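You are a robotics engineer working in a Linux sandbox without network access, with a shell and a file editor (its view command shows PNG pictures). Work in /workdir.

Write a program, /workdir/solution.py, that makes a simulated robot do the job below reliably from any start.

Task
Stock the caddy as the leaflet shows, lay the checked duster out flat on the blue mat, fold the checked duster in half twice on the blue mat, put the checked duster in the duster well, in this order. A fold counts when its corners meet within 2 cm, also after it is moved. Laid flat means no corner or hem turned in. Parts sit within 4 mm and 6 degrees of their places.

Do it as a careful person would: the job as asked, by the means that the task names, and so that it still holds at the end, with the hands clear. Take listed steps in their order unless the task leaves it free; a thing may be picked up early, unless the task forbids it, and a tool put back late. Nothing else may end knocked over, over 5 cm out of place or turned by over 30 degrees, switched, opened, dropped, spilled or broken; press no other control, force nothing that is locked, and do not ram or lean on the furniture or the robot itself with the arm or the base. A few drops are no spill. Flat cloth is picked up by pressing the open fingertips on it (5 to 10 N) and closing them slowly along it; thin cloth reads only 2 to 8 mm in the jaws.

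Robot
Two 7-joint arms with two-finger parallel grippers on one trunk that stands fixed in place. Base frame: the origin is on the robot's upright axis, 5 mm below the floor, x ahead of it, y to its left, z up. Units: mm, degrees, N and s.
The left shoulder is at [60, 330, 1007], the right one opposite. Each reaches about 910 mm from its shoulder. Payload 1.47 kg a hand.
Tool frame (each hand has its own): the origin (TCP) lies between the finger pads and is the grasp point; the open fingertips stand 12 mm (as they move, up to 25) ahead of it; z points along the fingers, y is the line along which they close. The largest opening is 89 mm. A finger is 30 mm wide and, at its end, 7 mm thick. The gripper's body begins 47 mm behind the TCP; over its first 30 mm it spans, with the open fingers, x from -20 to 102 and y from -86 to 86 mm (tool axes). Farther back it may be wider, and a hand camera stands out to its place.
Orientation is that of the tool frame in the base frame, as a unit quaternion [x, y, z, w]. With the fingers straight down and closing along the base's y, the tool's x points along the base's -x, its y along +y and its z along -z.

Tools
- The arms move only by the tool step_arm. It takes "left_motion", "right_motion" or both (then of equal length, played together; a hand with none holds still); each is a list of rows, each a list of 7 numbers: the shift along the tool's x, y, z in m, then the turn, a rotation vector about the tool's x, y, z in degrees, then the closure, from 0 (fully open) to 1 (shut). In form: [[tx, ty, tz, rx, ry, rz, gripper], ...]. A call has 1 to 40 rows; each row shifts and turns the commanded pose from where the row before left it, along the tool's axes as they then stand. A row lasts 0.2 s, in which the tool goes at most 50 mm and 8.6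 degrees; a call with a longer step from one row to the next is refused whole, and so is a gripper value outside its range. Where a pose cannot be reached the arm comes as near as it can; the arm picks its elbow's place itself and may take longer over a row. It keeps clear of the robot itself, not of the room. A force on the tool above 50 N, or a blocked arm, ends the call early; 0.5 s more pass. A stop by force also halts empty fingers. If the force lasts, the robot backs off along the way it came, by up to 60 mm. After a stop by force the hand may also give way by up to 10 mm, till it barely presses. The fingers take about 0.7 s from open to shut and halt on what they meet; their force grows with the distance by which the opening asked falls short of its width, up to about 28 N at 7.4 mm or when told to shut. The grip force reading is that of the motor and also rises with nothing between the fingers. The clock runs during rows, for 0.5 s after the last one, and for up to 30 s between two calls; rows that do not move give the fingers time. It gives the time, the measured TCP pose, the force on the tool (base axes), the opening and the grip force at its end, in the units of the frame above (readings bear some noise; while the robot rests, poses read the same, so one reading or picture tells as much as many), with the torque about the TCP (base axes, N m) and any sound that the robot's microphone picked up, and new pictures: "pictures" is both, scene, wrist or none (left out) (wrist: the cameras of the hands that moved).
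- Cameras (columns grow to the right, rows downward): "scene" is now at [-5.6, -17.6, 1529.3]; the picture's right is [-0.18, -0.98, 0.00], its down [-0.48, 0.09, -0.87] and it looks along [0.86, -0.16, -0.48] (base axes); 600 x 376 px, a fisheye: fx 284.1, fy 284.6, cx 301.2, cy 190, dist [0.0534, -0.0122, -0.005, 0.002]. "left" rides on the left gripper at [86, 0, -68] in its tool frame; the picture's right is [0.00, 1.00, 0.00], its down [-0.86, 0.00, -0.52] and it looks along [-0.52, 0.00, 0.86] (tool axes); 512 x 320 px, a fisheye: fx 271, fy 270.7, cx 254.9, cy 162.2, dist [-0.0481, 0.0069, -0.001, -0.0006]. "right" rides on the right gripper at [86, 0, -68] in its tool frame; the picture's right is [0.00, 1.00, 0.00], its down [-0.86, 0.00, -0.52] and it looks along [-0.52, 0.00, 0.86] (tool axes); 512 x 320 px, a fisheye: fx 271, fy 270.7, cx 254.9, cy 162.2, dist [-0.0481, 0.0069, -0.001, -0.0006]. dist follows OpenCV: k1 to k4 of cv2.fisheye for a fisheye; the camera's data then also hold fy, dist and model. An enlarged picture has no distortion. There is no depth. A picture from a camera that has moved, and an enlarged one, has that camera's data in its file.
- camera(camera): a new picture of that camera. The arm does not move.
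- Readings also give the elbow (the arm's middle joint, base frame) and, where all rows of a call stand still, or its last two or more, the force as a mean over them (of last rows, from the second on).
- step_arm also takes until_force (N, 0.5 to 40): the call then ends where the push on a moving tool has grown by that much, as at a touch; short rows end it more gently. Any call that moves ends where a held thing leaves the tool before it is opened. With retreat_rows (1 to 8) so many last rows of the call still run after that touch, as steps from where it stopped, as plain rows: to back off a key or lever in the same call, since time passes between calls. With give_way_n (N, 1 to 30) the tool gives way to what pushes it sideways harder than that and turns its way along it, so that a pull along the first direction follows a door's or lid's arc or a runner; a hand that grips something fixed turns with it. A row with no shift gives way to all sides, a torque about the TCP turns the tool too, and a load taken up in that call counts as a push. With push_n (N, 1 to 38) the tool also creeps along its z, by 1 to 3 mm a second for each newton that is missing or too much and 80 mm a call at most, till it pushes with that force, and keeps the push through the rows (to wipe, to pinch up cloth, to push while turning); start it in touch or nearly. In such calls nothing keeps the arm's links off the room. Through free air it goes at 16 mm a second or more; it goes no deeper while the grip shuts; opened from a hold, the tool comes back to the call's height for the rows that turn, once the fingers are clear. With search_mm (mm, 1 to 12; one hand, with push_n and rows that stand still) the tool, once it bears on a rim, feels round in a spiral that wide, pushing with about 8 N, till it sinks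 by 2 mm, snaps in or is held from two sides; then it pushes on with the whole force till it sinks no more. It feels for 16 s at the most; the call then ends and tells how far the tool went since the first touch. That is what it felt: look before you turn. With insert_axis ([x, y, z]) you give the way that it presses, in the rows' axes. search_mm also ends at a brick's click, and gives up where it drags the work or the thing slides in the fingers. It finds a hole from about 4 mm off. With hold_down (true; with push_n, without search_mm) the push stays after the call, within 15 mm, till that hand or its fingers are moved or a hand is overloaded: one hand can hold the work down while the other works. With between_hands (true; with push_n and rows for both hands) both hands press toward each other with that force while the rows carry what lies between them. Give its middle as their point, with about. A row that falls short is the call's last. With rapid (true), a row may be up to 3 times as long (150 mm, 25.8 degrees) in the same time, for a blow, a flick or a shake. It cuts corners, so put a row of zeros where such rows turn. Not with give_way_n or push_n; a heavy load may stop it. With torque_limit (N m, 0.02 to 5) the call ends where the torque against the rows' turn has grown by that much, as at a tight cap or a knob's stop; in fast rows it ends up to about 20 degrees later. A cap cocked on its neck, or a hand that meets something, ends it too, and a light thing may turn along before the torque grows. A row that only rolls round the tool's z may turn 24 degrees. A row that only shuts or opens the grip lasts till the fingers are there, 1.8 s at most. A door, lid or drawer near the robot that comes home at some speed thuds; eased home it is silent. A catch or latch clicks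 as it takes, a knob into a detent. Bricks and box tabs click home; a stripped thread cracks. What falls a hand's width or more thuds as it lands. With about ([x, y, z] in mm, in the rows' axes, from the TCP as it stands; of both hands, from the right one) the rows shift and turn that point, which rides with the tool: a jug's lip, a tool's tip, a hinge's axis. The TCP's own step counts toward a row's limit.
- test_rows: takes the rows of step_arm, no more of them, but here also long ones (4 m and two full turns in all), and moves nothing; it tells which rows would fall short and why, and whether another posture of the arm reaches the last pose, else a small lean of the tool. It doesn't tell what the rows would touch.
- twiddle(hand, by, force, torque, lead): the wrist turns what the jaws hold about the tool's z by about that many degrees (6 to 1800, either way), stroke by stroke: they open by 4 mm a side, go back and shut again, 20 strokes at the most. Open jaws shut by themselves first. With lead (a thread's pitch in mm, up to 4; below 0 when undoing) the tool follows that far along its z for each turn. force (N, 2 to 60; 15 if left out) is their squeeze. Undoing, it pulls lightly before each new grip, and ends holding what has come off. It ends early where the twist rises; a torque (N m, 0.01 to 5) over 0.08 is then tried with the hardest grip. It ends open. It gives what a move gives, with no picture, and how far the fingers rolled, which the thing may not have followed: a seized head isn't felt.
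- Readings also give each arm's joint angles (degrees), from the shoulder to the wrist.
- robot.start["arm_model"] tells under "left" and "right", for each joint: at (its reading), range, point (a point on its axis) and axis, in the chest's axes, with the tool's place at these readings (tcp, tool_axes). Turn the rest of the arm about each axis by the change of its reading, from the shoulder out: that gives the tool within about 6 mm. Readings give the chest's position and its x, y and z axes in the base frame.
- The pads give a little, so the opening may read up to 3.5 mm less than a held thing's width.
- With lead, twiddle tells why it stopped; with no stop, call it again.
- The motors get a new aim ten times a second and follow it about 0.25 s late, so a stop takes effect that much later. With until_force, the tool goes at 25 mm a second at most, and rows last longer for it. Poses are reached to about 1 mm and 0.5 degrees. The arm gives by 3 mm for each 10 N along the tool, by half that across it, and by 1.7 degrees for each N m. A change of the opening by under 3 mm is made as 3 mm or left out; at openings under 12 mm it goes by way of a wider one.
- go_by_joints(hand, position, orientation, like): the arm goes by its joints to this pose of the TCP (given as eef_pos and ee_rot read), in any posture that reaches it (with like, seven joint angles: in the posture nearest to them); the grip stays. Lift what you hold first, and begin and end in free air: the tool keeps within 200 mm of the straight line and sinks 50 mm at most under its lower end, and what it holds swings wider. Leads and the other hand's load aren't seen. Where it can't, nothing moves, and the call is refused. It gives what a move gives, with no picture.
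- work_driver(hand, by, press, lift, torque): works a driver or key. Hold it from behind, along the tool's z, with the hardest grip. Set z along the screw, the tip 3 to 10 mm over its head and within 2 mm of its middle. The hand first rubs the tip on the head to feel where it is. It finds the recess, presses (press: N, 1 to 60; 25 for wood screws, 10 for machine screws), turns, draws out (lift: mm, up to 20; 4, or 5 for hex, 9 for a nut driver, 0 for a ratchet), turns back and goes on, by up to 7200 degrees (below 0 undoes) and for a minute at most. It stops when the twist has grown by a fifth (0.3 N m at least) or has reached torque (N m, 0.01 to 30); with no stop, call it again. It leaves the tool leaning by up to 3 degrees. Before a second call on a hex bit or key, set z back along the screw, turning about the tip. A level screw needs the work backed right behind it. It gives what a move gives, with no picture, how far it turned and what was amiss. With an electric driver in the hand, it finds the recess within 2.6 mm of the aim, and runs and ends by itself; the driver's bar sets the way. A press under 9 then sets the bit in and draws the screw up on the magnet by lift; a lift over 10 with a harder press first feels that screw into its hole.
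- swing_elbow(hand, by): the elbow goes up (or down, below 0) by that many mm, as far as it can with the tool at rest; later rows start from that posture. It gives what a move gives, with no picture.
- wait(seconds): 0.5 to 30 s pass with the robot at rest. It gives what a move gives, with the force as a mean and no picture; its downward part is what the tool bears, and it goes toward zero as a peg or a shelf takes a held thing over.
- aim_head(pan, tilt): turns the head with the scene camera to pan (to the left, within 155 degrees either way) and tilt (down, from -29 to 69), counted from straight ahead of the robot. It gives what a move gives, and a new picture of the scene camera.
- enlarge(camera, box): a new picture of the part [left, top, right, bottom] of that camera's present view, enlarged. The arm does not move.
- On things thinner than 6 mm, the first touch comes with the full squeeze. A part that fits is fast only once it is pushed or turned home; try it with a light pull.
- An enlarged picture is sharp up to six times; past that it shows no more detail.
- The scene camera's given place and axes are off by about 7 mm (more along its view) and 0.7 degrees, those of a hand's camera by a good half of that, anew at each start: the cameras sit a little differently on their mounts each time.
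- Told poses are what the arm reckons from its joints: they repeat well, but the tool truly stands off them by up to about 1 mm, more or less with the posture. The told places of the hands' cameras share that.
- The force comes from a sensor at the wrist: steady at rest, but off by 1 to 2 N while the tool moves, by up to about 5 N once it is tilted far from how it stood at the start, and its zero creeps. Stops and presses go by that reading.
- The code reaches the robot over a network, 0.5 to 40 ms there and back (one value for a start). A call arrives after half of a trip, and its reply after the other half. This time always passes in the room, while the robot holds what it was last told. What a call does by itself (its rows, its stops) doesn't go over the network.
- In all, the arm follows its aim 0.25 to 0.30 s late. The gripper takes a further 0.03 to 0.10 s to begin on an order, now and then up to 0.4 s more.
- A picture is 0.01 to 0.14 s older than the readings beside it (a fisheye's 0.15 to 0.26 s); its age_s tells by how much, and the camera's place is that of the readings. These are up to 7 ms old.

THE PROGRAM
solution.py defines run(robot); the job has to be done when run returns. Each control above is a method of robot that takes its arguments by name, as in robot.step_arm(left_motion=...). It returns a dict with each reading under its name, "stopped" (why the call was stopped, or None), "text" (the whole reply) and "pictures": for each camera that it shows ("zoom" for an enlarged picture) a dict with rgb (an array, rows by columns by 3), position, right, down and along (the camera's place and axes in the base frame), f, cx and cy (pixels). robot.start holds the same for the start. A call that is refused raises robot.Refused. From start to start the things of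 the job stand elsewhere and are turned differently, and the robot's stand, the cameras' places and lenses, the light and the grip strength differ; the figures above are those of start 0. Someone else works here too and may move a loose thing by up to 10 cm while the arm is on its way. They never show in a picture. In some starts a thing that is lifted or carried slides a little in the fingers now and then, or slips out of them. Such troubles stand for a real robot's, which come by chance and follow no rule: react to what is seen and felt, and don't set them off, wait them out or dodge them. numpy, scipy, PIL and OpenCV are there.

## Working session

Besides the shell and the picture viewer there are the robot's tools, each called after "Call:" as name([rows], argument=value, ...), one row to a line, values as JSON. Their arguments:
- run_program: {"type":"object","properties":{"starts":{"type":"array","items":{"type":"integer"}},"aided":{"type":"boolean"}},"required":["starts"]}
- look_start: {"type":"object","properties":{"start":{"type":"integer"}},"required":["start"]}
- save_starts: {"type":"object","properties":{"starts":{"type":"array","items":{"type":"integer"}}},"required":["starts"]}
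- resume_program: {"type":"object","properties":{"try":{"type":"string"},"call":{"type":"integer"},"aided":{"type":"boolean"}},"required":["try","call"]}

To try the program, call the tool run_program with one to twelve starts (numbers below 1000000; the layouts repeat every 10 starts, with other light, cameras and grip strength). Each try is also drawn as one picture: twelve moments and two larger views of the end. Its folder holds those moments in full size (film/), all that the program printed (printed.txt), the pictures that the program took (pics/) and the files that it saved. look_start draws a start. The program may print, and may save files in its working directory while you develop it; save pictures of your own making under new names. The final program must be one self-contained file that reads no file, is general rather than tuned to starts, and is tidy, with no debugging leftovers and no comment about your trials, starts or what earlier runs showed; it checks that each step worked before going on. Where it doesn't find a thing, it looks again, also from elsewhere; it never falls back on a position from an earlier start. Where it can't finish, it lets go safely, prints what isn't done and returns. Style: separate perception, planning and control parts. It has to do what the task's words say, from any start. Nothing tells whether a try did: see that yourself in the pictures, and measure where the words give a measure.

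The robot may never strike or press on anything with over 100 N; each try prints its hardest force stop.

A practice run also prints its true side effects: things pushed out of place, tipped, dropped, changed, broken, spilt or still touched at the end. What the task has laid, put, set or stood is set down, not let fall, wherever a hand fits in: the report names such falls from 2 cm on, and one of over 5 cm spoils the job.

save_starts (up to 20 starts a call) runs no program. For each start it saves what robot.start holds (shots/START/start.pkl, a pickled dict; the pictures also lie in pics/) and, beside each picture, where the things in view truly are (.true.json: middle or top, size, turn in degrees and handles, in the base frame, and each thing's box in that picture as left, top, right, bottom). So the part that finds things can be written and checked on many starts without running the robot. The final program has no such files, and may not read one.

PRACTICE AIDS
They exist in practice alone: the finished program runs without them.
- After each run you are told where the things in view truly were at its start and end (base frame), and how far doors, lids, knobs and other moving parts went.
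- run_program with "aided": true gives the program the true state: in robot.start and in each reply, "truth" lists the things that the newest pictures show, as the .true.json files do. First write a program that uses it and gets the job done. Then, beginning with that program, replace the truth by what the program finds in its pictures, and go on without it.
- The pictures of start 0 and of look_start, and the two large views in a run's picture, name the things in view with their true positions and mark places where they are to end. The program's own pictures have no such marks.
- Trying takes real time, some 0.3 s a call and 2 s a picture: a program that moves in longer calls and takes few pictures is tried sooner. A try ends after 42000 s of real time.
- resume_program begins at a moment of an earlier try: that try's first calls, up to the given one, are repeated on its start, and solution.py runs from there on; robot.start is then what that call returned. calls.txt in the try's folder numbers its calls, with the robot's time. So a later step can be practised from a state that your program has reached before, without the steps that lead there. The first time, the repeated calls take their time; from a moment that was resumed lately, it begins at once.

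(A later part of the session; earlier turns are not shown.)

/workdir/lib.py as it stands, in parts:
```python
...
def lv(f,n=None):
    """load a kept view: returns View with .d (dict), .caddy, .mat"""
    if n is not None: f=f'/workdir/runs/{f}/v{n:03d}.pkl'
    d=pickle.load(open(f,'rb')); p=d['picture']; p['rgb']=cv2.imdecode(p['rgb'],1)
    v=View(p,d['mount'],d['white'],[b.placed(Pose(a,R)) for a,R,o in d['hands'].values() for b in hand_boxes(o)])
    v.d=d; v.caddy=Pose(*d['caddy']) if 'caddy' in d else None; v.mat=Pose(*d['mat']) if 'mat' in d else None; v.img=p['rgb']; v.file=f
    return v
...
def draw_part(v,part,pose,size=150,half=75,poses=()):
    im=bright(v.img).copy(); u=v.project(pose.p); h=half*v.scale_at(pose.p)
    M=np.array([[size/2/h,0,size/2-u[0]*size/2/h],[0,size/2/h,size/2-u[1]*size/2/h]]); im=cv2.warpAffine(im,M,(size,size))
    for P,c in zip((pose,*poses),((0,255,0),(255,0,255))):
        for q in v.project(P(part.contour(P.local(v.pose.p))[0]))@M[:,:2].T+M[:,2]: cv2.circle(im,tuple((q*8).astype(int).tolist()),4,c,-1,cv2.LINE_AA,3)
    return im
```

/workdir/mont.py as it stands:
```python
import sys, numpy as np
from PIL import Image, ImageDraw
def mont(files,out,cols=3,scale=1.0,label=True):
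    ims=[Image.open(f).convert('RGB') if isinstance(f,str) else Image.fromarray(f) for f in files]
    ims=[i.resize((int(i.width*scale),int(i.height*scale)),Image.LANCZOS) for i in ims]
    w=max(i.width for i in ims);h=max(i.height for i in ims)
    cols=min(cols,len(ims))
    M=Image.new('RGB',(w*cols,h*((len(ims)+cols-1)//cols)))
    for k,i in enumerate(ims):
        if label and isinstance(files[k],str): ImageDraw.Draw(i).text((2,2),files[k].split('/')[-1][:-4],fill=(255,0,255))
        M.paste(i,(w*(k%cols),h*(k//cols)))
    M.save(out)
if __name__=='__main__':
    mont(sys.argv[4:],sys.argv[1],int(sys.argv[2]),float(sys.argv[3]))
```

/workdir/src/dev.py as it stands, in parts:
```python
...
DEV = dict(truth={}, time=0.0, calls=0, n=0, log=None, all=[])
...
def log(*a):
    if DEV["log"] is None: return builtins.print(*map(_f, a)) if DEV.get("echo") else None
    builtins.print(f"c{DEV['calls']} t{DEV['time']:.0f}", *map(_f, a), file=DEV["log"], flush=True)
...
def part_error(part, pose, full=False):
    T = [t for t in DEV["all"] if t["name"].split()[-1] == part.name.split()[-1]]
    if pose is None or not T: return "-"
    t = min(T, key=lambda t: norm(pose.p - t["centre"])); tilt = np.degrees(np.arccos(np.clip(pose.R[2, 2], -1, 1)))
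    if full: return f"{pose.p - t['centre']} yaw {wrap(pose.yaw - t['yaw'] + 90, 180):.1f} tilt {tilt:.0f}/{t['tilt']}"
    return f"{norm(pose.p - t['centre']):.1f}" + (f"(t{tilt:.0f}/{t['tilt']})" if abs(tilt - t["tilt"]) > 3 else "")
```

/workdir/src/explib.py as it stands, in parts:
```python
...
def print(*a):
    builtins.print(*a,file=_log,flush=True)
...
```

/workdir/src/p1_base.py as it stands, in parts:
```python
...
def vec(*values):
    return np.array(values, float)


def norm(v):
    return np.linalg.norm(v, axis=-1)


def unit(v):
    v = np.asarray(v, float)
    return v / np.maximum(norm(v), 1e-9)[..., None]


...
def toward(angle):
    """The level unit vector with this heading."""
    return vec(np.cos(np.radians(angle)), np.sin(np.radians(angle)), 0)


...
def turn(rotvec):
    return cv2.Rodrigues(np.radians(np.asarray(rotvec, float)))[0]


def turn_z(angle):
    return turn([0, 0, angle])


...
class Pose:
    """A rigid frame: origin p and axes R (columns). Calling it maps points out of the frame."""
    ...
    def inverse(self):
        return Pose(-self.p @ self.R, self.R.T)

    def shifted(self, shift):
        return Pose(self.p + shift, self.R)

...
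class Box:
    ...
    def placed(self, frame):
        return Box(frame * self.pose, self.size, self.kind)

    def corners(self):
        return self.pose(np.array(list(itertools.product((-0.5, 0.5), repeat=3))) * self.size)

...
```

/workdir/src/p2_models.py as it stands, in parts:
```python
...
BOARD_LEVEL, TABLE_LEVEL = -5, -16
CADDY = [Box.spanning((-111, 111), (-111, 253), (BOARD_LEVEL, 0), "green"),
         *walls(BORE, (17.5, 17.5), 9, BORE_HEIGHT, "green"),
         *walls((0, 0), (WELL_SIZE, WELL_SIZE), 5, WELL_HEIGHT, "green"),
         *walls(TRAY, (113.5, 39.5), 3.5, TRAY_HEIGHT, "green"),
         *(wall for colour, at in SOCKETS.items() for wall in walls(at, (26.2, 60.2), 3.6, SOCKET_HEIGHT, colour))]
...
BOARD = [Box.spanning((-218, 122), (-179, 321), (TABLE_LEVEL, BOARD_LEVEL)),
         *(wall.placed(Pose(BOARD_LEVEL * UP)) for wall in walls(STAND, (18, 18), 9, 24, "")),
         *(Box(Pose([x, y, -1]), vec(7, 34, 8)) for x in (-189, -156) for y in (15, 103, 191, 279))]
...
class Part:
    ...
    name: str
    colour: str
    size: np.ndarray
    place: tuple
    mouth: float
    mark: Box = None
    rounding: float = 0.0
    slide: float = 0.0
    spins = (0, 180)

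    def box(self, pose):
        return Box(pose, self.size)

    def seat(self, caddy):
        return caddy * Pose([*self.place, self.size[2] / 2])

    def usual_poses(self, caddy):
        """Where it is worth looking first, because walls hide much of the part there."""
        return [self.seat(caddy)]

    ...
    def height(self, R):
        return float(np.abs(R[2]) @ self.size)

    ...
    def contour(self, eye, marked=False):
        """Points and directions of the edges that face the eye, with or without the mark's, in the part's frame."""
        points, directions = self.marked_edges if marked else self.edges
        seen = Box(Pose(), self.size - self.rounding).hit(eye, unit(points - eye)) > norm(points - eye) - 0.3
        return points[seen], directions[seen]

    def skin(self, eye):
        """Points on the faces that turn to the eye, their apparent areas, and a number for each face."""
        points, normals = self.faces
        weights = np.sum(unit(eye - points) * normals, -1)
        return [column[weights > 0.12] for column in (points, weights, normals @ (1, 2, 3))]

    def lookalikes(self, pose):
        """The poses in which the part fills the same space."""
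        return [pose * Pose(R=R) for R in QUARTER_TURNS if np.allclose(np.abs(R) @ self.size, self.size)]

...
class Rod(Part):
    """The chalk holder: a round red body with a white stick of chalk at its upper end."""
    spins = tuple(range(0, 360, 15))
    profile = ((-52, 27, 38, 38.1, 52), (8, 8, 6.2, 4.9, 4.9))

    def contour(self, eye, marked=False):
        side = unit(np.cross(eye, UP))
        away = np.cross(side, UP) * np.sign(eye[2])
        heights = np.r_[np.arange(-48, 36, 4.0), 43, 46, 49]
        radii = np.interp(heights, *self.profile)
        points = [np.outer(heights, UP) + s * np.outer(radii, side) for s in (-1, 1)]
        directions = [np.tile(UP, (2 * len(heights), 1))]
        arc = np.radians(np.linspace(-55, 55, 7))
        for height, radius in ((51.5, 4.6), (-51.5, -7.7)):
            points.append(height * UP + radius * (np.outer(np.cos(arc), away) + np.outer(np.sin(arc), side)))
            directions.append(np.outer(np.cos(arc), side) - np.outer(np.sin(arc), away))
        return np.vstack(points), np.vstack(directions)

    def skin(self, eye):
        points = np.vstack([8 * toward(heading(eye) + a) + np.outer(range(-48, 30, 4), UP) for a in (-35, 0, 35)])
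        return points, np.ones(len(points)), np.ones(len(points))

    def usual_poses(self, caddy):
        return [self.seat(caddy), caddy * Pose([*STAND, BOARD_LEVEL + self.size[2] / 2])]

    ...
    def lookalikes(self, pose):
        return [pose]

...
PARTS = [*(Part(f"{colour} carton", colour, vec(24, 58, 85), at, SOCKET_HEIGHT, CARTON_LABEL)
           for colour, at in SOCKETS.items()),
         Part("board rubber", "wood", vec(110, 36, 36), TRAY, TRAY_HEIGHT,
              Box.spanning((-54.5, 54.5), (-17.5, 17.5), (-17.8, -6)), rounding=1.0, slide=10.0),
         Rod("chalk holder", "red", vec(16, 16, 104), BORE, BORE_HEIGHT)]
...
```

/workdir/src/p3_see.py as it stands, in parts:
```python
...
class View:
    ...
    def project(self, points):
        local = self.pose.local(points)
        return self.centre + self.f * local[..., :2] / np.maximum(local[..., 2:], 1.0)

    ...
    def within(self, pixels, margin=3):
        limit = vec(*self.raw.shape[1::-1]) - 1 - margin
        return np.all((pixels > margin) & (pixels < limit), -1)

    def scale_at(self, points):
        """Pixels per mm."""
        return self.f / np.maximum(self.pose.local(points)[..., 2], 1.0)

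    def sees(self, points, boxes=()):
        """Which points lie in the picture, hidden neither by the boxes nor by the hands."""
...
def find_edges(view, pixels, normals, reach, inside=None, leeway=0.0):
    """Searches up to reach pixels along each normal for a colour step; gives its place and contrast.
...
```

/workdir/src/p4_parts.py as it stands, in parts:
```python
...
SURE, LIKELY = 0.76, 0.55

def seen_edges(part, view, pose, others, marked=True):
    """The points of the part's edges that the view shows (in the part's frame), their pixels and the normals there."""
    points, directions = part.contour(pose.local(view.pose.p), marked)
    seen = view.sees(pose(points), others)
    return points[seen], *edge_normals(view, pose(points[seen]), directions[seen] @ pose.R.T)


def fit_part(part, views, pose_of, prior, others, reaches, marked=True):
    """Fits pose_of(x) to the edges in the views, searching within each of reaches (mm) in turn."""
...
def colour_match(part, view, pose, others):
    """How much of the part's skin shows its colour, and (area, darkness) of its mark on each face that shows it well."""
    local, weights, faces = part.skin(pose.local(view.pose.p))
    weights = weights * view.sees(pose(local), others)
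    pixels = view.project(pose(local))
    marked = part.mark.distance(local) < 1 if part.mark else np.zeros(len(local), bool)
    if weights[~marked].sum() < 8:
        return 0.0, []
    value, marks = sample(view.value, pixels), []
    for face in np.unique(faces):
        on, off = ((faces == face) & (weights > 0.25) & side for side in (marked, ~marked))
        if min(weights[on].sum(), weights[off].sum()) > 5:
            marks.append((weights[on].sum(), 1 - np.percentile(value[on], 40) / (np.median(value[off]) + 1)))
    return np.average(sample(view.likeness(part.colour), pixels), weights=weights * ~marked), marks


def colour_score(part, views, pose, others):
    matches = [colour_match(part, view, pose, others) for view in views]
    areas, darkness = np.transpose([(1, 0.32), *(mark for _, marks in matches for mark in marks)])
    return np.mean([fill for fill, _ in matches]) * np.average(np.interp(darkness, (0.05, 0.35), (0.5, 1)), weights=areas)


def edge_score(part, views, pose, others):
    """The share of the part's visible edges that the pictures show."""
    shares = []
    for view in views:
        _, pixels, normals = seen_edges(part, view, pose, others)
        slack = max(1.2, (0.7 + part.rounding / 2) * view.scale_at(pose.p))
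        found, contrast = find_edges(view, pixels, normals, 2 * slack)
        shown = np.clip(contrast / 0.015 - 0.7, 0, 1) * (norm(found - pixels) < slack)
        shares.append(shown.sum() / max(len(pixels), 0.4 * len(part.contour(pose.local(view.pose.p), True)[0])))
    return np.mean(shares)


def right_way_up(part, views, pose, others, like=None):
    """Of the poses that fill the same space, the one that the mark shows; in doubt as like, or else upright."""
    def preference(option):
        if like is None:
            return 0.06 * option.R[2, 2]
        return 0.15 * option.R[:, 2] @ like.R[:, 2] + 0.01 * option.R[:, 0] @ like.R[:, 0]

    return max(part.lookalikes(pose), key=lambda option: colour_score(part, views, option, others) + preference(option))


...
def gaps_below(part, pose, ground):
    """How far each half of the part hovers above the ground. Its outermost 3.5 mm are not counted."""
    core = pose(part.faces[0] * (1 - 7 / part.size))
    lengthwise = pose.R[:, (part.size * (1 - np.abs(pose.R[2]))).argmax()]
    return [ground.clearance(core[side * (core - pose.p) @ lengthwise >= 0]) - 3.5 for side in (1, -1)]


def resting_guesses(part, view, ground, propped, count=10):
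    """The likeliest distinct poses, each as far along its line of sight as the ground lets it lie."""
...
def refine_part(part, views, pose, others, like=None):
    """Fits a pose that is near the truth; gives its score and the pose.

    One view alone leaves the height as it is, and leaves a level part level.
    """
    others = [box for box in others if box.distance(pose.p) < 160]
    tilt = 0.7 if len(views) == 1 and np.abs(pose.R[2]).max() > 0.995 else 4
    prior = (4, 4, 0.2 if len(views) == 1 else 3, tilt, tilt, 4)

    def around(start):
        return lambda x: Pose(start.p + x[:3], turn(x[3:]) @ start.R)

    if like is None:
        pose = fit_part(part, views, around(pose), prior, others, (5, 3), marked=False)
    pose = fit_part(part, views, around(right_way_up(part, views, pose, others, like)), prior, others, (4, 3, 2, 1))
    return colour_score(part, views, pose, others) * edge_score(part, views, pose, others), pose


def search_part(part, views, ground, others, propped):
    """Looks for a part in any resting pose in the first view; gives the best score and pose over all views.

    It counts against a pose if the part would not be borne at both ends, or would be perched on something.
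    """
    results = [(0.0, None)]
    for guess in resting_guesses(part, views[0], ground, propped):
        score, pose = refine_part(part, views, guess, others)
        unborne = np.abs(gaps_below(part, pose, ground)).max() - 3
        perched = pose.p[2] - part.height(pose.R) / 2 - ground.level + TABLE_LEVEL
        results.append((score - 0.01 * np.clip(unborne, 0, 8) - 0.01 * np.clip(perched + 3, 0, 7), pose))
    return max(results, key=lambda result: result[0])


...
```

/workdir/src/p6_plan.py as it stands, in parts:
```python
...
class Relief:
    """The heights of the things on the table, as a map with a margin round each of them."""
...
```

View /workdir/tmp/a.png

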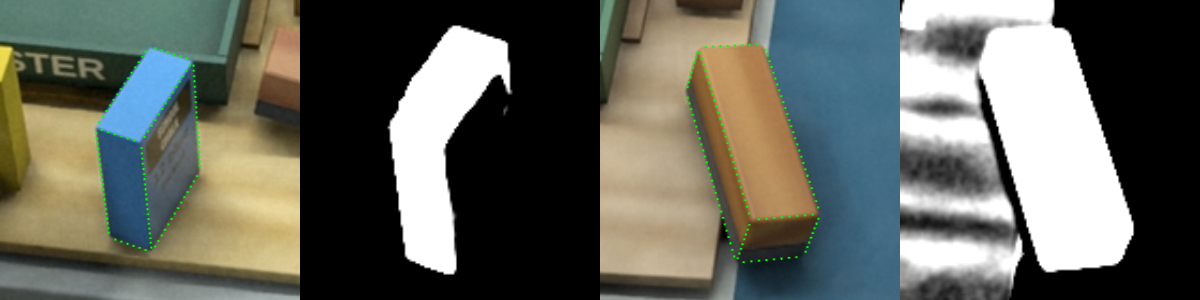

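```bash
cd /workdir && python3 - <<'E'
p='src/p4_parts.py'; s=open(p).read()
s=s.replace('''    """How much of the part's skin shows its colour, and (area, darkness) of its mark on each face that shows it well."""
    local, weights, faces = part.skin(pose.local(view.pose.p))
    weights = weights * view.sees(pose(local), others)
''','''    """How much of the part's skin shows its colour, and (area, darkness) of its mark on each face that shows it.

    Faces seen at a flat angle count little, because they mirror their surroundings.
    """
    local, weights, faces = part.skin(pose.local(view.pose.p))
    weights = weights * np.interp(weights, (0.3, 0.65), (0.05, 1)) * view.sees(pose(local), others)
''')
s=s.replace('''        on, off = ((faces == face) & (weights > 0.25) & side for side in (marked, ~marked))
        if min(weights[on].sum(), weights[off].sum()) > 5:
''','''        on, off = ((faces == face) & (weights > 0) & side for side in (marked, ~marked))
        if min(on.sum(), off.sum()) > 12:
''')
s=s.replace("[(1, 0.32), *(mark","[(8, 0.32), *(mark")
s=s.replace('''    return max(part.lookalikes(pose), key=lambda option: colour_score(part, views, option, others) + preference(option))
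''','''    return max(part.lookalikes(pose), key=lambda option: part_score(part, views, option, others) + preference(option))
''')
s=s.replace('''def right_way_up(''','''def part_score(part, views, pose, others):
    """How well the views bear a pose out, from 0 to 1."""
    return colour_score(part, views, pose, others) * edge_score(part, views, pose, others)


def right_way_up(''')
s=s.replace("return 0.06 * option.R[2, 2]","return 0.03 * option.R[2, 2]").replace("return 0.15 * option.R[:, 2] @ like.R[:, 2] + 0.01","return 0.08 * option.R[:, 2] @ like.R[:, 2] + 0.01")
s=s.replace("    return colour_score(part, views, pose, others) * edge_score(part, views, pose, others), pose\n","    return part_score(part, views, pose, others), pose\n")
a=s.index('def search_part')
s=s[:a]+'''def polish_part(part, views, found, others):
    """Improves a score and pose by fitting anew from poses all round it."""
    axes = (0, 1, 3, 4, 5) if len(views) == 1 else range(6)
    for _ in range(3):
        pose = found[1]
        starts = [Pose(pose.p + x[:3], pose.R @ turn(x[3:])) for axis in axes for x in np.outer((-7, 7), np.eye(6)[axis])]
        best = best_of(refine_part(part, views, start, others, like=pose) for start in starts)
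        if best[0] < found[0] + 0.02:
            break
        found = best
    return found


def search_part(part, views, ground, others, propped):
    """Looks for a part in any resting pose in the first view; gives the best score and pose over all views.

    It counts against a pose if the part would not be borne at both ends, or would be perched on something.
    """
    def weighed(score, pose):
        unborne = np.abs(gaps_below(part, pose, ground)).max() - 3
        perched = pose.p[2] - part.height(pose.R) / 2 - ground.level + TABLE_LEVEL
        return score - 0.01 * np.clip(unborne, 0, 12) - 0.01 * np.clip(perched + 3, 0, 7), pose

    results = [refine_part(part, views, guess, others) for guess in resting_guesses(part, views[0], ground, propped)]
    if best_of(results)[0] < 0.85:
        results += [polish_part(part, views, found, others) for found in sorted(results, key=lambda r: -r[0])[:3] if found[0] > 0.3]
    return best_of(weighed(*found) for found in results)


def find_part(part, views, hints, ground, others, propped=False):
    """A part's score and pose: at one of the hinted poses if the views bear that out, else wherever it is found."""
    best = best_of(refine_part(part, views, hint, others, like=hint) for hint in hints)
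    if len(views) > 1 and best[1]:
        best = polish_part(part, views, best, others)
    for first in range(len(views)):
        if best[0] < SURE:
            score, pose = search_part(part, views[first:] + views[:first], ground, others, propped)
            best = (score, pose) if score > best[0] + 0.03 else best
    return best


def held_part(part, view, tool, hold, others):
    """A part's score and its pose in the tool's frame: hold, unless a slip along the pads fits clearly better."""
    def fitted(slip):
        def pose_of(x):
            return tool * Pose(x[:3] + [slip[0], 0, slip[1]], turn(x[3:] + [0, slip[2], 0])) * hold

        return fit_part(part, [view], pose_of, (2, 0.3, 3, 0.2, 1, 0.2), others, (4, 2.5, 1.5, 1, 0.7))

    best = part_score(part, [view], tool * hold, others), hold
    slips = itertools.product(range(-14, 15, 7), range(-7, 43, 7), range(-30, 31, 10))
    for slip in sorted(slips, key=lambda slip: norm(slip * vec(1, 0.3, 0.8))):
        if best[0] > 0.85:
            break
        pose = fitted(slip)
        score = part_score(part, [view], pose, others)
        if score > best[0] + 0.05:
            best = score, tool.inverse() * pose
    return best
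'''
s=s.replace('''def seen_edges(''','''def best_of(results):
    """The best of some (score, pose) pairs."""
    return max([(0.0, None), *results], key=lambda result: result[0])


def seen_edges(''')
open(p,'w').write(s)
E
cat > tmp/p2.py <<'E'
"""offline: two-view inspect and held checks on kept runs"""
import sys; sys.path.insert(0,'/workdir')
from lib import *
import re
mode=sys.argv[1]
for run in sys.argv[2:]:
    L=open(f'runs/{run}/log.txt').read().splitlines(); part=None; seated=[]
    for l in L:
        w=l.split()
        if len(w)<4: continue
        if w[2]=='STOCK': seated=[p for p in PARTS if re.search(p.colour+r':[0-9.]+S',l)]
        if w[2]=='inspect':
            part=[p for p in PARTS if p.name in l][0]; v=lv(run,int(w[3])); DEV['all']=v.d['truth']; h=lv(run,int(w[3])-1)
            if 'i' not in mode: continue
            others=[b.placed(v.caddy) for b in CADDY+BOARD]+[p.box(p.seat(v.caddy)) for p in seated if p is not part]; g=Relief(v.mat,others,0); t=time.time()
            s1,p1=find_part(part,[h],part.usual_poses(v.caddy),g,others); t1=time.time()
            s2,p2=find_part(part,[h,v],[p1] if p1 else [],g,others)
            if min(s1,s2)<.85 or float(part_error(part,p2).split('(')[0])>2 or '(' in part_error(part,p2): print(run[-2:],w[3],part.name[:6],f'{s1:.2f}',part_error(part,p1),f'| {s2:.2f}',part_error(part,p2,True),f'{t1-t:.1f}s {time.time()-t1:.1f}s')
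        if w[2]=='hold' and 'h' in mode:
            v=lv(run,int(w[3])); DEV['all']=v.d['truth']; tool=Pose(*v.d['hands'][v.d['name']][:2])
            T=min([t for t in v.d['truth'] if 'tilt' in t and t['name'].split()[-1]==part.name.split()[-1]],key=lambda t:norm(tool.p-t['centre']))
            if not re.search(r'tilt [0-2]/',l): continue
            off=vec(*map(float,re.search(r'true \[([^]]*)\]',l)[1].split()))
            hold=tool.inverse()*Pose(T['centre']+off,turn_z(T['yaw']+90)); oth=[b.placed(v.caddy) for b in CADDY]+[p.box(p.seat(v.caddy)) for p in seated]
            t=time.time(); sc,hh=held_part(part,v,tool,hold,oth); s0=part_score(part,[v],tool*hold,oth)
            if s0<.85: print('  held',run[-2:],w[3],part.name[:6],off,f'{s0:.2f} -> {sc:.2f} {part_error(part,tool*hh,True)} {time.time()-t:.1f}s')
E
cat > tmp/p2.sh <<'E'
cd /workdir; (OMP_NUM_THREADS=1 python3 tmp/p2.py $1 037_start32 037_start34 037_start38 > tmp/o1 2>&1 & OMP_NUM_THREADS=1 python3 tmp/p2.py $1 037_start39 037_start37 > tmp/o2 2>&1; wait); cat tmp/o1 tmp/o2
E
cat > tmp/p3.py <<'E'
"""offline take_stock on tiles: run:view,view.."""
import sys; sys.path.insert(0,'/workdir')
from lib import *
for a in sys.argv[1:]:
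    run,ns=a.split(':'); vs=[lv(run,int(n)) for n in ns.split(',')]; caddy=vs[0].caddy; t=time.time(); out=run[-2:]
    DEV['all']=[t for v in vs for t in v.d['truth'] if 'tilt' in t]
    others=[b.placed(caddy) for b in CADDY+BOARD]; ground=Relief(vs[0].mat,others,0)
    for part in PARTS:
        res=[r for v in vs for r in [find_part(part,[v],part.usual_poses(caddy),ground,others)] if r[1] and v.within(v.project(part.box(r[1]).corners())).all()]
        sc,pose=best_of(res)
        out+=f" | {part.name[:3]} {sc:.2f}({max([0]+[a for a,b in res if norm(b.p-pose.p)>30]):.2f}) {part_error(part,pose)}"
    print(out,round(time.time()-t),flush=True)
E
bash tmp/p2.sh ih; (OMP_NUM_THREADS=1 python3 tmp/p3.py 037_start34:12,13,14,15 037_start39:12,13,14,15 010_start11:12,13,14 010_start12:12,13,14 010_start13:12,13,14 > tmp/o1 & OMP_NUM_THREADS=1 python3 tmp/p3.py 010_start1{5,6,7,8,9}:12,13,14 > tmp/o2; wait); cat tmp/o1 tmp/o2
```

```text
  held 32 17 blue c [ 0.4  0.  -1. ] 0.48 -> 0.95 [-0.11 -0.47  0.49] yaw 0.1 tilt 0/1 0.0s
32 22 pink c 0.97 2.0 | 0.84 [-1.36  0.48  0.09] yaw -0.3 tilt 1/0 0.7s 0.7s
  held 32 23 pink c [ 0.2 -0.2 -1.2] 0.48 -> 0.97 [-0.39 -0.77 -0.1 ] yaw -0.1 tilt 1/1 0.0s
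  held 32 28 yellow [-0.7  0.4 -0.5] 0.42 -> 0.95 [-0.31 -0.32  0.89] yaw -0.0 tilt 0/0 0.0s
32 32 white  0.93 1.2 | 0.72 [-1.65 -0.1   0.43] yaw -0.7 tilt 2/0 1.5s 6.8s
32 33 white  0.61 58.2(t15/0) | 0.41 [-53.2   -8.65  22.97] yaw 1.1 tilt 165/0 3.3s 3.8s
  held 32 34 white  [0.6 0.  0.4] 0.83 -> 0.92 [ 0.14 -0.49  0.28] yaw -0.0 tilt 1/1 0.0s
  held 32 39 board  [-0.4  0.3 -1.6] 0.72 -> 0.89 [-0.36 -0.13  0.82] yaw 0.1 tilt 0/1 0.0s
32 42 chalk  0.87 1.2 | 0.77 [-0.27  0.84 -0.98] yaw -0.6 tilt 0/0 0.0s 0.6s
32 43 chalk  0.67 0.6 | 0.65 [ 0.45  0.15 -3.04] yaw 0.3 tilt 1/0 0.8s 2.4s
  held 32 44 chalk  [-1.7 -0.4 -0.1] 0.56 -> 0.82 [-0.59 -0.79  0.99] yaw -0.0 tilt 0/1 4.4s
  held 34 61 yellow [-0.9 -0.8 -0.2] 0.78 -> 0.95 [-0.69 -1.31 -0.41] yaw 0.0 tilt 0/0 0.0s
  held 34 68 white  [-0.7 -1.  -1.5] 0.78 -> 0.92 [-0.25 -1.48 -0.91] yaw 0.1 tilt 1/1 0.0s
  held 34 75 board  [ 0.9 -0.6  1.5] 0.73 -> 0.92 [-0.35 -1.12 -0.24] yaw 0.0 tilt 1/1 0.0s
34 81 chalk  0.81 1.5 | 0.83 [-1.   -1.19 -1.11] yaw 0.7 tilt 1/0 0.0s 0.8s
  held 34 82 chalk  [-1.4 -1.3 -0.8] 0.75 -> 0.87 [-0.34 -1.7  -0.04] yaw -0.0 tilt 0/1 0.0s
38 28 yellow 0.92 0.4 | 0.79 [-0.8  0.2  0.5] yaw -29.3 tilt 90/90 1.0s 0.7s
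  held 38 29 yellow [ 0.1 -1.9  0. ] 0.38 -> 0.90 [ 0.26 -0.82 -1.29] yaw 0.2 tilt 0/0 0.0s
38 32 yellow 0.81 0.8 | 0.93 [0.6  0.06 0.11] yaw 0.3 tilt 0/0 1.8s 0.9s
  held 38 33 yellow [ 0.4  0.8 -0.1] 0.79 -> 0.98 [-0.34  0.52 -0.28] yaw 0.0 tilt 0/1 0.0s
  held 38 37 white  [ 0.1  0.1 -0.7] 0.65 -> 0.95 [-0.02 -0.48  0.19] yaw -0.0 tilt 0/0 0.0s
38 47 board  0.81 23.9(t3/0) | 0.86 [ 2.79 -0.06  0.81] yaw 0.7 tilt 5/0 1.5s 3.9s
38 50 chalk  0.81 0.5 | 0.79 [ 1.15 -0.39 -1.15] yaw -8.8 tilt 1/0 0.0s 0.5s
  held 38 51 chalk  [ 1.9 -0.2 -0.2] 0.60 -> 0.73 [-0.02 -0.32 -0.22] yaw -0.0 tilt 1/1 4.3s
  held 38 52 chalk  [-1.5  0.1 -6.8] 0.68 -> 0.83 [-27.29   0.92  -9.21] yaw 3.9 tilt 31/1 4.3s
39 23 blue c 0.82 9.5 | 0.98 [ 0.03 -1.23 -0.91] yaw 1.2 tilt 66/66 0.9s 2.8s
  held 39 24 blue c [-1.6 -0.6  1.4] 0.48 -> 0.93 [-0.16 -0.82 -1.8 ] yaw 0.1 tilt 3/4 0.0s
  held 39 31 pink c [ 1.5 -1.5 -0.5] 0.82 -> 0.91 [ 1.4  -0.88 -0.39] yaw 0.0 tilt 0/1 0.0s
39 37 pink c 0.82 1.6 | 0.93 [-0.34 -0.59 -0.9 ] yaw 0.3 tilt 0/0 0.8s 0.8s
  held 39 38 pink c [-1.  -0.  -0.3] 0.65 -> 0.97 [-0.59 -0.36 -1.25] yaw 0.1 tilt 0/0 0.0s
  held 39 45 yellow [-0.   0.1  3.6] 0.41 -> 0.94 [-0.55 -0.42 -1.4 ] yaw 0.1 tilt 0/0 0.1s
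  held 39 54 white  [ 9.7  0.9 20.9] 0.14 -> 0.60 [ -6.01  -0.4  -10.7 ] yaw -0.1 tilt 28/28 5.4s
  held 39 55 white  [4.8 0.3 1. ] 0.37 -> 0.89 [-0.54 -0.52 -2.33] yaw -0.2 tilt 9/9 0.4s
  held 39 60 white  [-0.4  0.4  4.6] 0.55 -> 0.85 [-0.24 -0.37 -0.76] yaw 0.1 tilt 0/0 0.1s
  held 39 65 board  [-2.1 -0.7  2.5] 0.67 -> 0.91 [-0.29 -0.64  0.29] yaw 0.2 tilt 3/2 0.3s
39 68 chalk  0.85 1.0 | 0.84 [-0.13  0.   -0.91] yaw -0.4 tilt 0/0 0.0s 0.6s
  held 39 69 chalk  [-0.  -0.4 -1.1] 0.71 -> 0.77 [-0.96 -0.99 -1.53] yaw -0.0 tilt 0/1 4.4s
  held 39 70 chalk  [-2.3 -1.4 -0.6] 0.65 -> 0.84 [ 1.59 -0.19  2.65] yaw 0.1 tilt 8/1 4.4s
  held 37 17 blue c [ 0.  -0.6 -0.3] 0.80 -> 0.97 [ 0.1  -1.05 -0.9 ] yaw 0.1 tilt 0/1 0.0s
  held 37 23 pink c [ 0.4 -0.8 20.5] 0.11 -> 0.95 [-0.05 -1.17 -0.9 ] yaw 0.1 tilt 2/2 0.1s
  held 37 28 yellow [23.9  3.9 24.1] 0.07 -> 0.46 [ 11.03   3.01 -16.32] yaw 0.0 tilt 13/38 5.6s
  held 37 29 yellow [38.8  3.9 11.9] 0.07 -> 0.46 [ 34.7    3.54 -17.34] yaw -0.1 tilt 8/66 5.5s
37 33 yellow 0.74 0.6 | 0.86 [ 0.1  -0.63 -0.31] yaw -63.2 tilt 90/90 3.9s 1.1s
  held 37 39 yellow [-0.8  4.4 -0.4] 0.16 -> 0.95 [-0.15 -0.59 -0.36] yaw 0.0 tilt 4/4 0.0s
  held 37 44 yellow [ 0.1  0.  -1.7] 0.62 -> 0.93 [ 0.24 -0.18 -0.33] yaw 0.1 tilt 1/1 0.0s
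37 48 white  0.81 2.5 | 0.93 [ 0.32 -0.13 -0.15] yaw 0.4 tilt 0/0 3.6s 0.9s
  held 37 49 white  [-0.7 -0.4  0.7] 0.51 -> 0.90 [-0.64 -0.77 -0.72] yaw 0.0 tilt 0/1 0.0s
  held 37 54 board  [-3.  -0.6  0.4] 0.74 -> 0.85 [-3.06 -0.73  0.05] yaw 0.1 tilt 3/1 0.0s
37 57 chalk  0.86 0.8 | 0.77 [ 0.33 -0.22 -1.43] yaw 0.5 tilt 0/0 0.0s 0.3s
  held 37 58 chalk  [ 0.  -0.5 -1.7] 0.63 -> 0.80 [ 0.09 -0.86 -1.06] yaw -0.0 tilt 0/1 4.5s
34 | blu 0.81(0.66) 1.4 | pin 0.94(0.06) 1.8 | yel 0.97(0.69) 1.5 | whi 0.90(0.77) 2.2 | boa 0.91(0.54) 1.5 | cha 0.88(0.00) 1.6 46
39 | blu 0.96(0.42) 1.6 | pin 0.99(0.19) 1.0 | yel 0.97(0.70) 1.8 | whi 0.91(0.79) 1.7 | boa 0.61(0.58) 12.6 | cha 0.89(0.00) 1.1 48
11 | blu 0.94(0.66) 1.1 | pin 0.97(0.17) 1.2 | yel 0.97(0.64) 1.9 | whi 0.95(0.76) 1.1 | boa 0.89(0.65) 1.9 | cha 0.90(0.36) 1.6 36
12 | blu 0.95(0.74) 1.0 | pin 0.92(0.14) 2.1 | yel 0.96(0.69) 1.0 | whi 0.92(0.82) 1.8 | boa 0.89(0.58) 1.5 | cha 0.92(0.00) 1.5 36
13 | blu 0.94(0.67) 0.7 | pin 0.94(0.14) 0.9 | yel 0.95(0.65) 0.9 | whi 0.92(0.79) 0.7 | boa 0.74(0.71) 11.9 | cha 0.84(0.28) 0.9 36
15 | blu 0.94(0.46) 1.4 | pin 0.93(0.14) 1.7 | yel 0.95(0.48) 1.5 | whi 0.91(0.78) 1.6 | boa 0.82(0.67) 1.2 | cha 0.91(0.16) 1.9 33
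16 | blu 0.94(0.55) 1.1 | pin 0.94(0.18) 1.4 | yel 0.89(0.76) 1.1 | whi 0.95(0.58) 1.1 | boa 0.93(0.00) 0.7 | cha 0.90(0.29) 0.6 31
17 | blu 0.95(0.64) 0.3 | pin 0.96(0.16) 1.4 | yel 0.94(0.68) 1.1 | whi 0.92(0.83) 1.1 | boa 0.89(0.69) 3.6 | cha 0.91(0.08) 0.4 32
18 | blu 0.94(0.67) 2.1 | pin 0.98(0.29) 2.5 | yel 0.97(0.17) 2.4 | whi 0.95(0.80) 2.1 | boa 0.90(0.65) 2.4 | cha 0.88(0.29) 2.1 36
19 | blu 0.92(0.35) 4.0 | pin 0.88(0.27) 5.9 | yel 0.93(0.45) 11.6 | whi 0.86(0.74) 4.7 | boa 0.94(0.51) 4.7 | cha 0.87(0.06) 2.5 39
```

```bash
cd /workdir && cat > tmp/q.py <<'E'
import sys; sys.path.insert(0,'/workdir')
from lib import *
ims=[]
for run,ks in (('010_start12',(0,2,3)),('010_start17',(0,3,4)),('010_start13',(3,4))):
    vs=[lv(run,n) for n in (12,13,14)]; caddy=vs[0].caddy; DEV['all']=[t for v in vs for t in v.d['truth'] if 'tilt' in t]
    others=[b.placed(caddy) for b in CADDY+BOARD]; ground=Relief(vs[0].mat,others,0)
    for k in ks:
        part=PARTS[k]
        res=[(*r,v) for v in vs for r in [find_part(part,[v],part.usual_poses(caddy),ground,others)] if r[1] and v.within(v.project(part.box(r[1]).corners())).all() and float(part_error(part,r[1]).split('(')[0])>10]
        s,p,v=max(res,key=lambda r:r[0]); ims.append(draw_part(v,part,p,300)); print(k,round(s,2),end='; ')
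for run,n in (('037_start38',51),('037_start39',69),('037_start38',50),('037_start38',49)):
    v=lv(run,n); T=[t for t in v.d['truth'] if 'holder' in t['name']][0]; P=Pose(T['centre']); part=PARTS[5]
    P=fit_part(part,[v],lambda x:P.shifted(x),(.5,.5,.5),[],(2,1,1)); ims.append(draw_part(v,part,P,300,55))
mont(ims,'tmp/a.png',4)
E
python3 tmp/q.py
```

```text
0 0.74; 2 0.69; 3 0.82; 0 0.64; 3 0.83; 4 0.69; 3 0.79; 4 0.74; 
```

View /workdir/tmp/a.png

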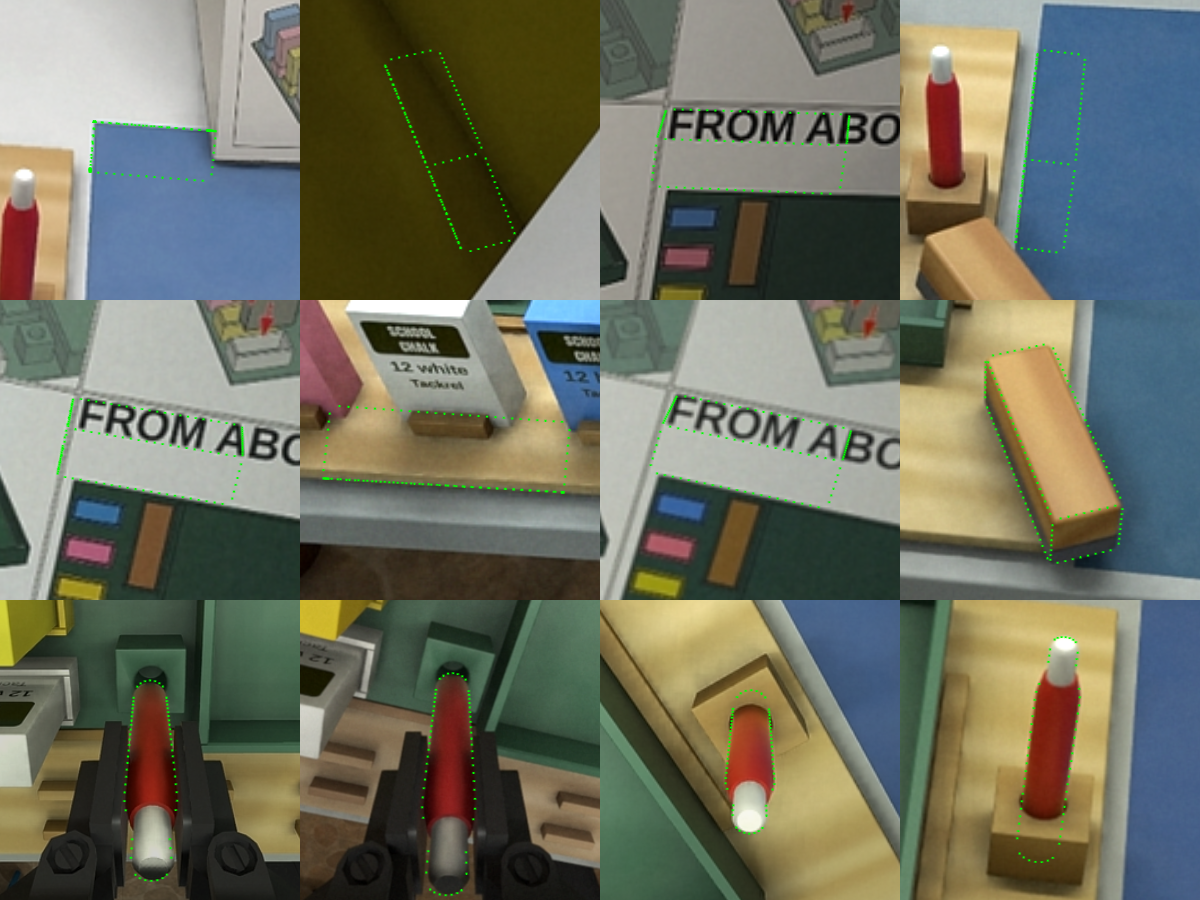

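```bash
cd /workdir && python3 - <<'E'
p='src/p4_parts.py'; s=open(p).read()
a=s.index('def edge_score'); b=s.index('def part_score')
s=s[:a]+'''def edge_score(part, view, pose, others):
    """The share of the part's visible edges that the picture shows.

    Edges that coincide in the picture count once, and those that run in a rare direction count more.
    """
    _, pixels, normals = seen_edges(part, view, pose, others)
    if len(pixels) < 8:
        return 0.0
    scale = view.scale_at(pose.p)
    slack = max(1.2, (0.7 + part.rounding / 2) * scale)
    found, contrast = find_edges(view, pixels, normals, 2 * slack)
    shown = np.clip(contrast / 0.015 - 0.7, 0, 1) * (norm(found - pixels) < slack)
    weights = 1 / np.exp(-(norm(pixels[:, None] - pixels) / (3.5 * scale)) ** 2).sum(1)
    weights /= np.sqrt((normals @ normals.T) ** 8 @ weights)
    in_sight = len(pixels) / len(part.contour(pose.local(view.pose.p), True)[0])
    return np.average(shown, weights=weights) * min(in_sight / 0.4, 1)


'''+s[b:]
s=s.replace("* edge_score(part, views, pose, others)","* np.mean([edge_score(part, view, pose, others) for view in views])")
s=s.replace('''    axes = (0, 1, 3, 4, 5) if len(views) == 1 else range(6)
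    for _ in range(3):
        pose = found[1]
        starts = [Pose(pose.p + x[:3], pose.R @ turn(x[3:])) for axis in axes for x in np.outer((-7, 7), np.eye(6)[axis])]
''','''    for _ in range(3):
        pose = found[1]
        starts = [pose * Pose(R=turn(step * axis)) for step in (-7, 7) for axis in np.eye(3)]
        starts += [pose.shifted(7 * toward(angle)) for angle in range(0, 360, 90)]
        if len(views) > 1:
            starts += [pose.shifted(step * unit(pose.p - views[0].pose.p)) for step in (-21, -14, -7, 7, 14, 21)]
''')
open(p,'w').write(s)
p='src/p2_models.py'; s=open(p).read()
s=s.replace("((51.5, 4.6), (-51.5, -7.7))","((51.5, 4.6), (38, -5), (-51.5, -7.7))")
s=s.replace('''        return caddy * Pose([*self.place, self.size[2] / 2])''','''        return caddy * Pose([*self.place, self.floor + self.size[2] / 2])''')
s=s.replace("    spins = (0, 180)\n","    spins, floor = (0, 180), 0.0\n").replace("    spins = tuple(range(0, 360, 15))\n","    spins, floor = tuple(range(0, 360, 15)), 2.0\n")
open(p,'w').write(s)
E
sed -i 's/if s0<.85: print/if sc<.88 or float(part_error(part,tool*hh).split("(")[0])>2: print/' tmp/p2.py
cat > tmp/p3.sh <<'E'
cd /workdir; (OMP_NUM_THREADS=1 python3 tmp/p3.py 037_start34:12,13,14,15 037_start39:12,13,14,15 010_start11:12,13,14 010_start12:12,13,14 010_start13:12,13,14 > tmp/o1 & OMP_NUM_THREADS=1 python3 tmp/p3.py 010_start1{5,6,7,8,9}:12,13,14 > tmp/o2; wait); cat tmp/o1 tmp/o2
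E
bash tmp/p2.sh ih; bash tmp/p3.sh
```

```text
32 22 pink c 0.97 2.0 | 0.79 [-1.36  0.48  0.09] yaw -0.3 tilt 1/0 0.8s 1.3s
32 32 white  0.93 1.2 | 0.72 [-1.65 -0.1   0.43] yaw -0.7 tilt 2/0 1.7s 7.0s
32 33 white  0.55 58.4(t15/0) | 0.30 [-53.57  -8.59  22.65] yaw 1.2 tilt 15/0 3.6s 5.0s
  held 32 39 board  [-0.4  0.3 -1.6] 0.69 -> 0.85 [-0.36 -0.13  0.82] yaw 0.1 tilt 0/1 0.0s
32 42 chalk  0.82 1.9 | 0.77 [-0.3   0.81 -1.56] yaw -0.3 tilt 0/0 0.0s 0.5s
32 43 chalk  0.68 0.7 | 0.53 [ 0.39  0.16 -2.6 ] yaw 0.7 tilt 1/0 1.2s 2.1s
  held 32 44 chalk  [-1.7 -0.4 -0.1] 0.49 -> 0.74 [ 0.27 -0.74  1.13] yaw -0.0 tilt 0/1 4.9s
  held 34 54 pink c [-0.9 -1.5 -0.9] 0.87 -> 0.87 [-0.9 -1.5 -0.9] yaw 0.0 tilt 0/1 0.0s
34 81 chalk  0.79 2.1 | 0.82 [-0.88 -1.08 -1.52] yaw 0.5 tilt 1/0 0.0s 0.5s
  held 34 82 chalk  [-1.4 -1.3 -0.8] 0.70 -> 0.80 [ 0.54 -1.71  0.19] yaw -0.0 tilt 0/1 4.9s
38 28 yellow 0.94 0.4 | 0.81 [-0.8  0.2  0.5] yaw -29.4 tilt 90/90 1.1s 1.2s
38 47 board  0.80 23.9(t3/0) | 0.86 [ 0.48 -1.38 -1.13] yaw -0.2 tilt 3/0 1.9s 6.0s
38 50 chalk  0.80 1.3 | 0.73 [ 0.98 -0.31 -1.46] yaw -1.3 tilt 1/0 0.0s 3.5s
  held 38 51 chalk  [ 1.9 -0.2 -0.2] 0.58 -> 0.75 [ 1.15 -0.38  1.  ] yaw -0.0 tilt 2/1 4.9s
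  held 38 52 chalk  [-1.5  0.1 -6.8] 0.60 -> 0.75 [-1.68  0.14 -4.22] yaw 0.0 tilt 2/1 4.7s
39 23 blue c 0.82 9.5 | 0.98 [ 0.02 -1.23 -0.9 ] yaw 1.1 tilt 66/66 1.0s 3.0s
  held 39 54 white  [ 9.7  0.9 20.9] 0.15 -> 0.60 [ 1.03  0.14 -3.24] yaw -0.2 tilt 30/28 6.9s
  held 39 55 white  [4.8 0.3 1. ] 0.47 -> 0.87 [-0.54 -0.52 -2.33] yaw -0.2 tilt 9/9 0.5s
  held 39 60 white  [-0.4  0.4  4.6] 0.43 -> 0.87 [-0.24 -0.37 -0.76] yaw 0.1 tilt 0/0 0.1s
39 68 chalk  0.78 1.6 | 0.79 [-0.24 -0.11 -1.46] yaw -0.1 tilt 0/0 0.0s 0.4s
  held 39 69 chalk  [-0.  -0.4 -1.1] 0.63 -> 0.72 [-0.15 -0.78 -1.75] yaw -0.0 tilt 1/1 5.1s
  held 39 70 chalk  [-2.3 -1.4 -0.6] 0.48 -> 0.75 [-2.55 -1.41 -5.42] yaw 0.0 tilt 2/1 4.9s
  held 37 28 yellow [23.9  3.9 24.1] 0.06 -> 0.49 [ 4.95  2.26 -2.83] yaw 0.5 tilt 29/38 5.9s
  held 37 29 yellow [38.8  3.9 11.9] 0.07 -> 0.52 [ 30.13   3.21 -17.72] yaw -0.0 tilt 17/66 6.1s
37 33 yellow 0.74 0.6 | 0.87 [ 0.1  -0.63 -0.31] yaw -63.2 tilt 90/90 4.9s 1.8s
37 48 white  0.82 2.5 | 0.92 [ 0.32 -0.13 -0.15] yaw 0.4 tilt 0/0 4.1s 1.4s
  held 37 54 board  [-3.  -0.6  0.4] 0.73 -> 0.83 [-3.06 -0.73  0.05] yaw 0.1 tilt 3/1 5.4s
37 57 chalk  0.83 1.6 | 0.79 [ 0.3  -0.23 -1.98] yaw 0.4 tilt 0/0 0.0s 0.4s
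  held 37 58 chalk  [ 0.  -0.5 -1.7] 0.54 -> 0.73 [ 1.22 -0.46 -1.01] yaw -0.0 tilt 1/1 4.7s
34 | blu 0.81(0.47) 1.4 | pin 0.95(0.05) 1.8 | yel 0.97(0.47) 1.5 | whi 0.89(0.73) 2.2 | boa 0.91(0.60) 1.5 | cha 0.87(0.00) 2.2 56
39 | blu 0.96(0.23) 1.6 | pin 0.99(0.18) 1.0 | yel 0.97(0.47) 1.8 | whi 0.91(0.76) 1.7 | boa 0.94(0.55) 3.9 | cha 0.89(0.00) 1.8 56
11 | blu 0.94(0.41) 1.1 | pin 0.97(0.16) 1.2 | yel 0.97(0.31) 1.9 | whi 0.94(0.75) 1.1 | boa 0.89(0.58) 1.9 | cha 0.90(0.31) 1.9 39
12 | blu 0.95(0.42) 1.0 | pin 0.93(0.13) 2.1 | yel 0.97(0.51) 1.0 | whi 0.91(0.79) 1.8 | boa 0.90(0.52) 1.5 | cha 0.91(0.00) 1.4 40
13 | blu 0.95(0.42) 0.7 | pin 0.94(0.14) 0.9 | yel 0.96(0.46) 0.9 | whi 0.92(0.76) 0.7 | boa 0.71(0.70) 11.9 | cha 0.86(0.25) 1.3 37
15 | blu 0.94(0.39) 1.4 | pin 0.93(0.13) 1.7 | yel 0.96(0.41) 1.5 | whi 0.91(0.75) 1.6 | boa 0.82(0.66) 11.6(t9/0) | cha 0.89(0.18) 2.5 39
16 | blu 0.94(0.42) 0.7 | pin 0.94(0.18) 1.4 | yel 0.90(0.61) 1.1 | whi 0.94(0.58) 1.1 | boa 0.92(0.00) 0.7 | cha 0.90(0.30) 1.0 37
17 | blu 0.95(0.42) 0.3 | pin 0.96(0.16) 1.4 | yel 0.95(0.54) 1.1 | whi 0.92(0.77) 1.1 | boa 0.90(0.60) 3.6 | cha 0.89(0.05) 0.9 33
18 | blu 0.94(0.42) 2.1 | pin 0.98(0.22) 2.5 | yel 0.97(0.17) 2.4 | whi 0.94(0.75) 2.1 | boa 0.91(0.65) 2.4 | cha 0.87(0.26) 2.1 40
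19 | blu 0.92(0.24) 4.0 | pin 0.87(0.27) 5.9 | yel 0.93(0.41) 11.6 | whi 0.85(0.73) 4.7 | boa 0.95(0.46) 4.4 | cha 0.87(0.05) 3.2 37
```

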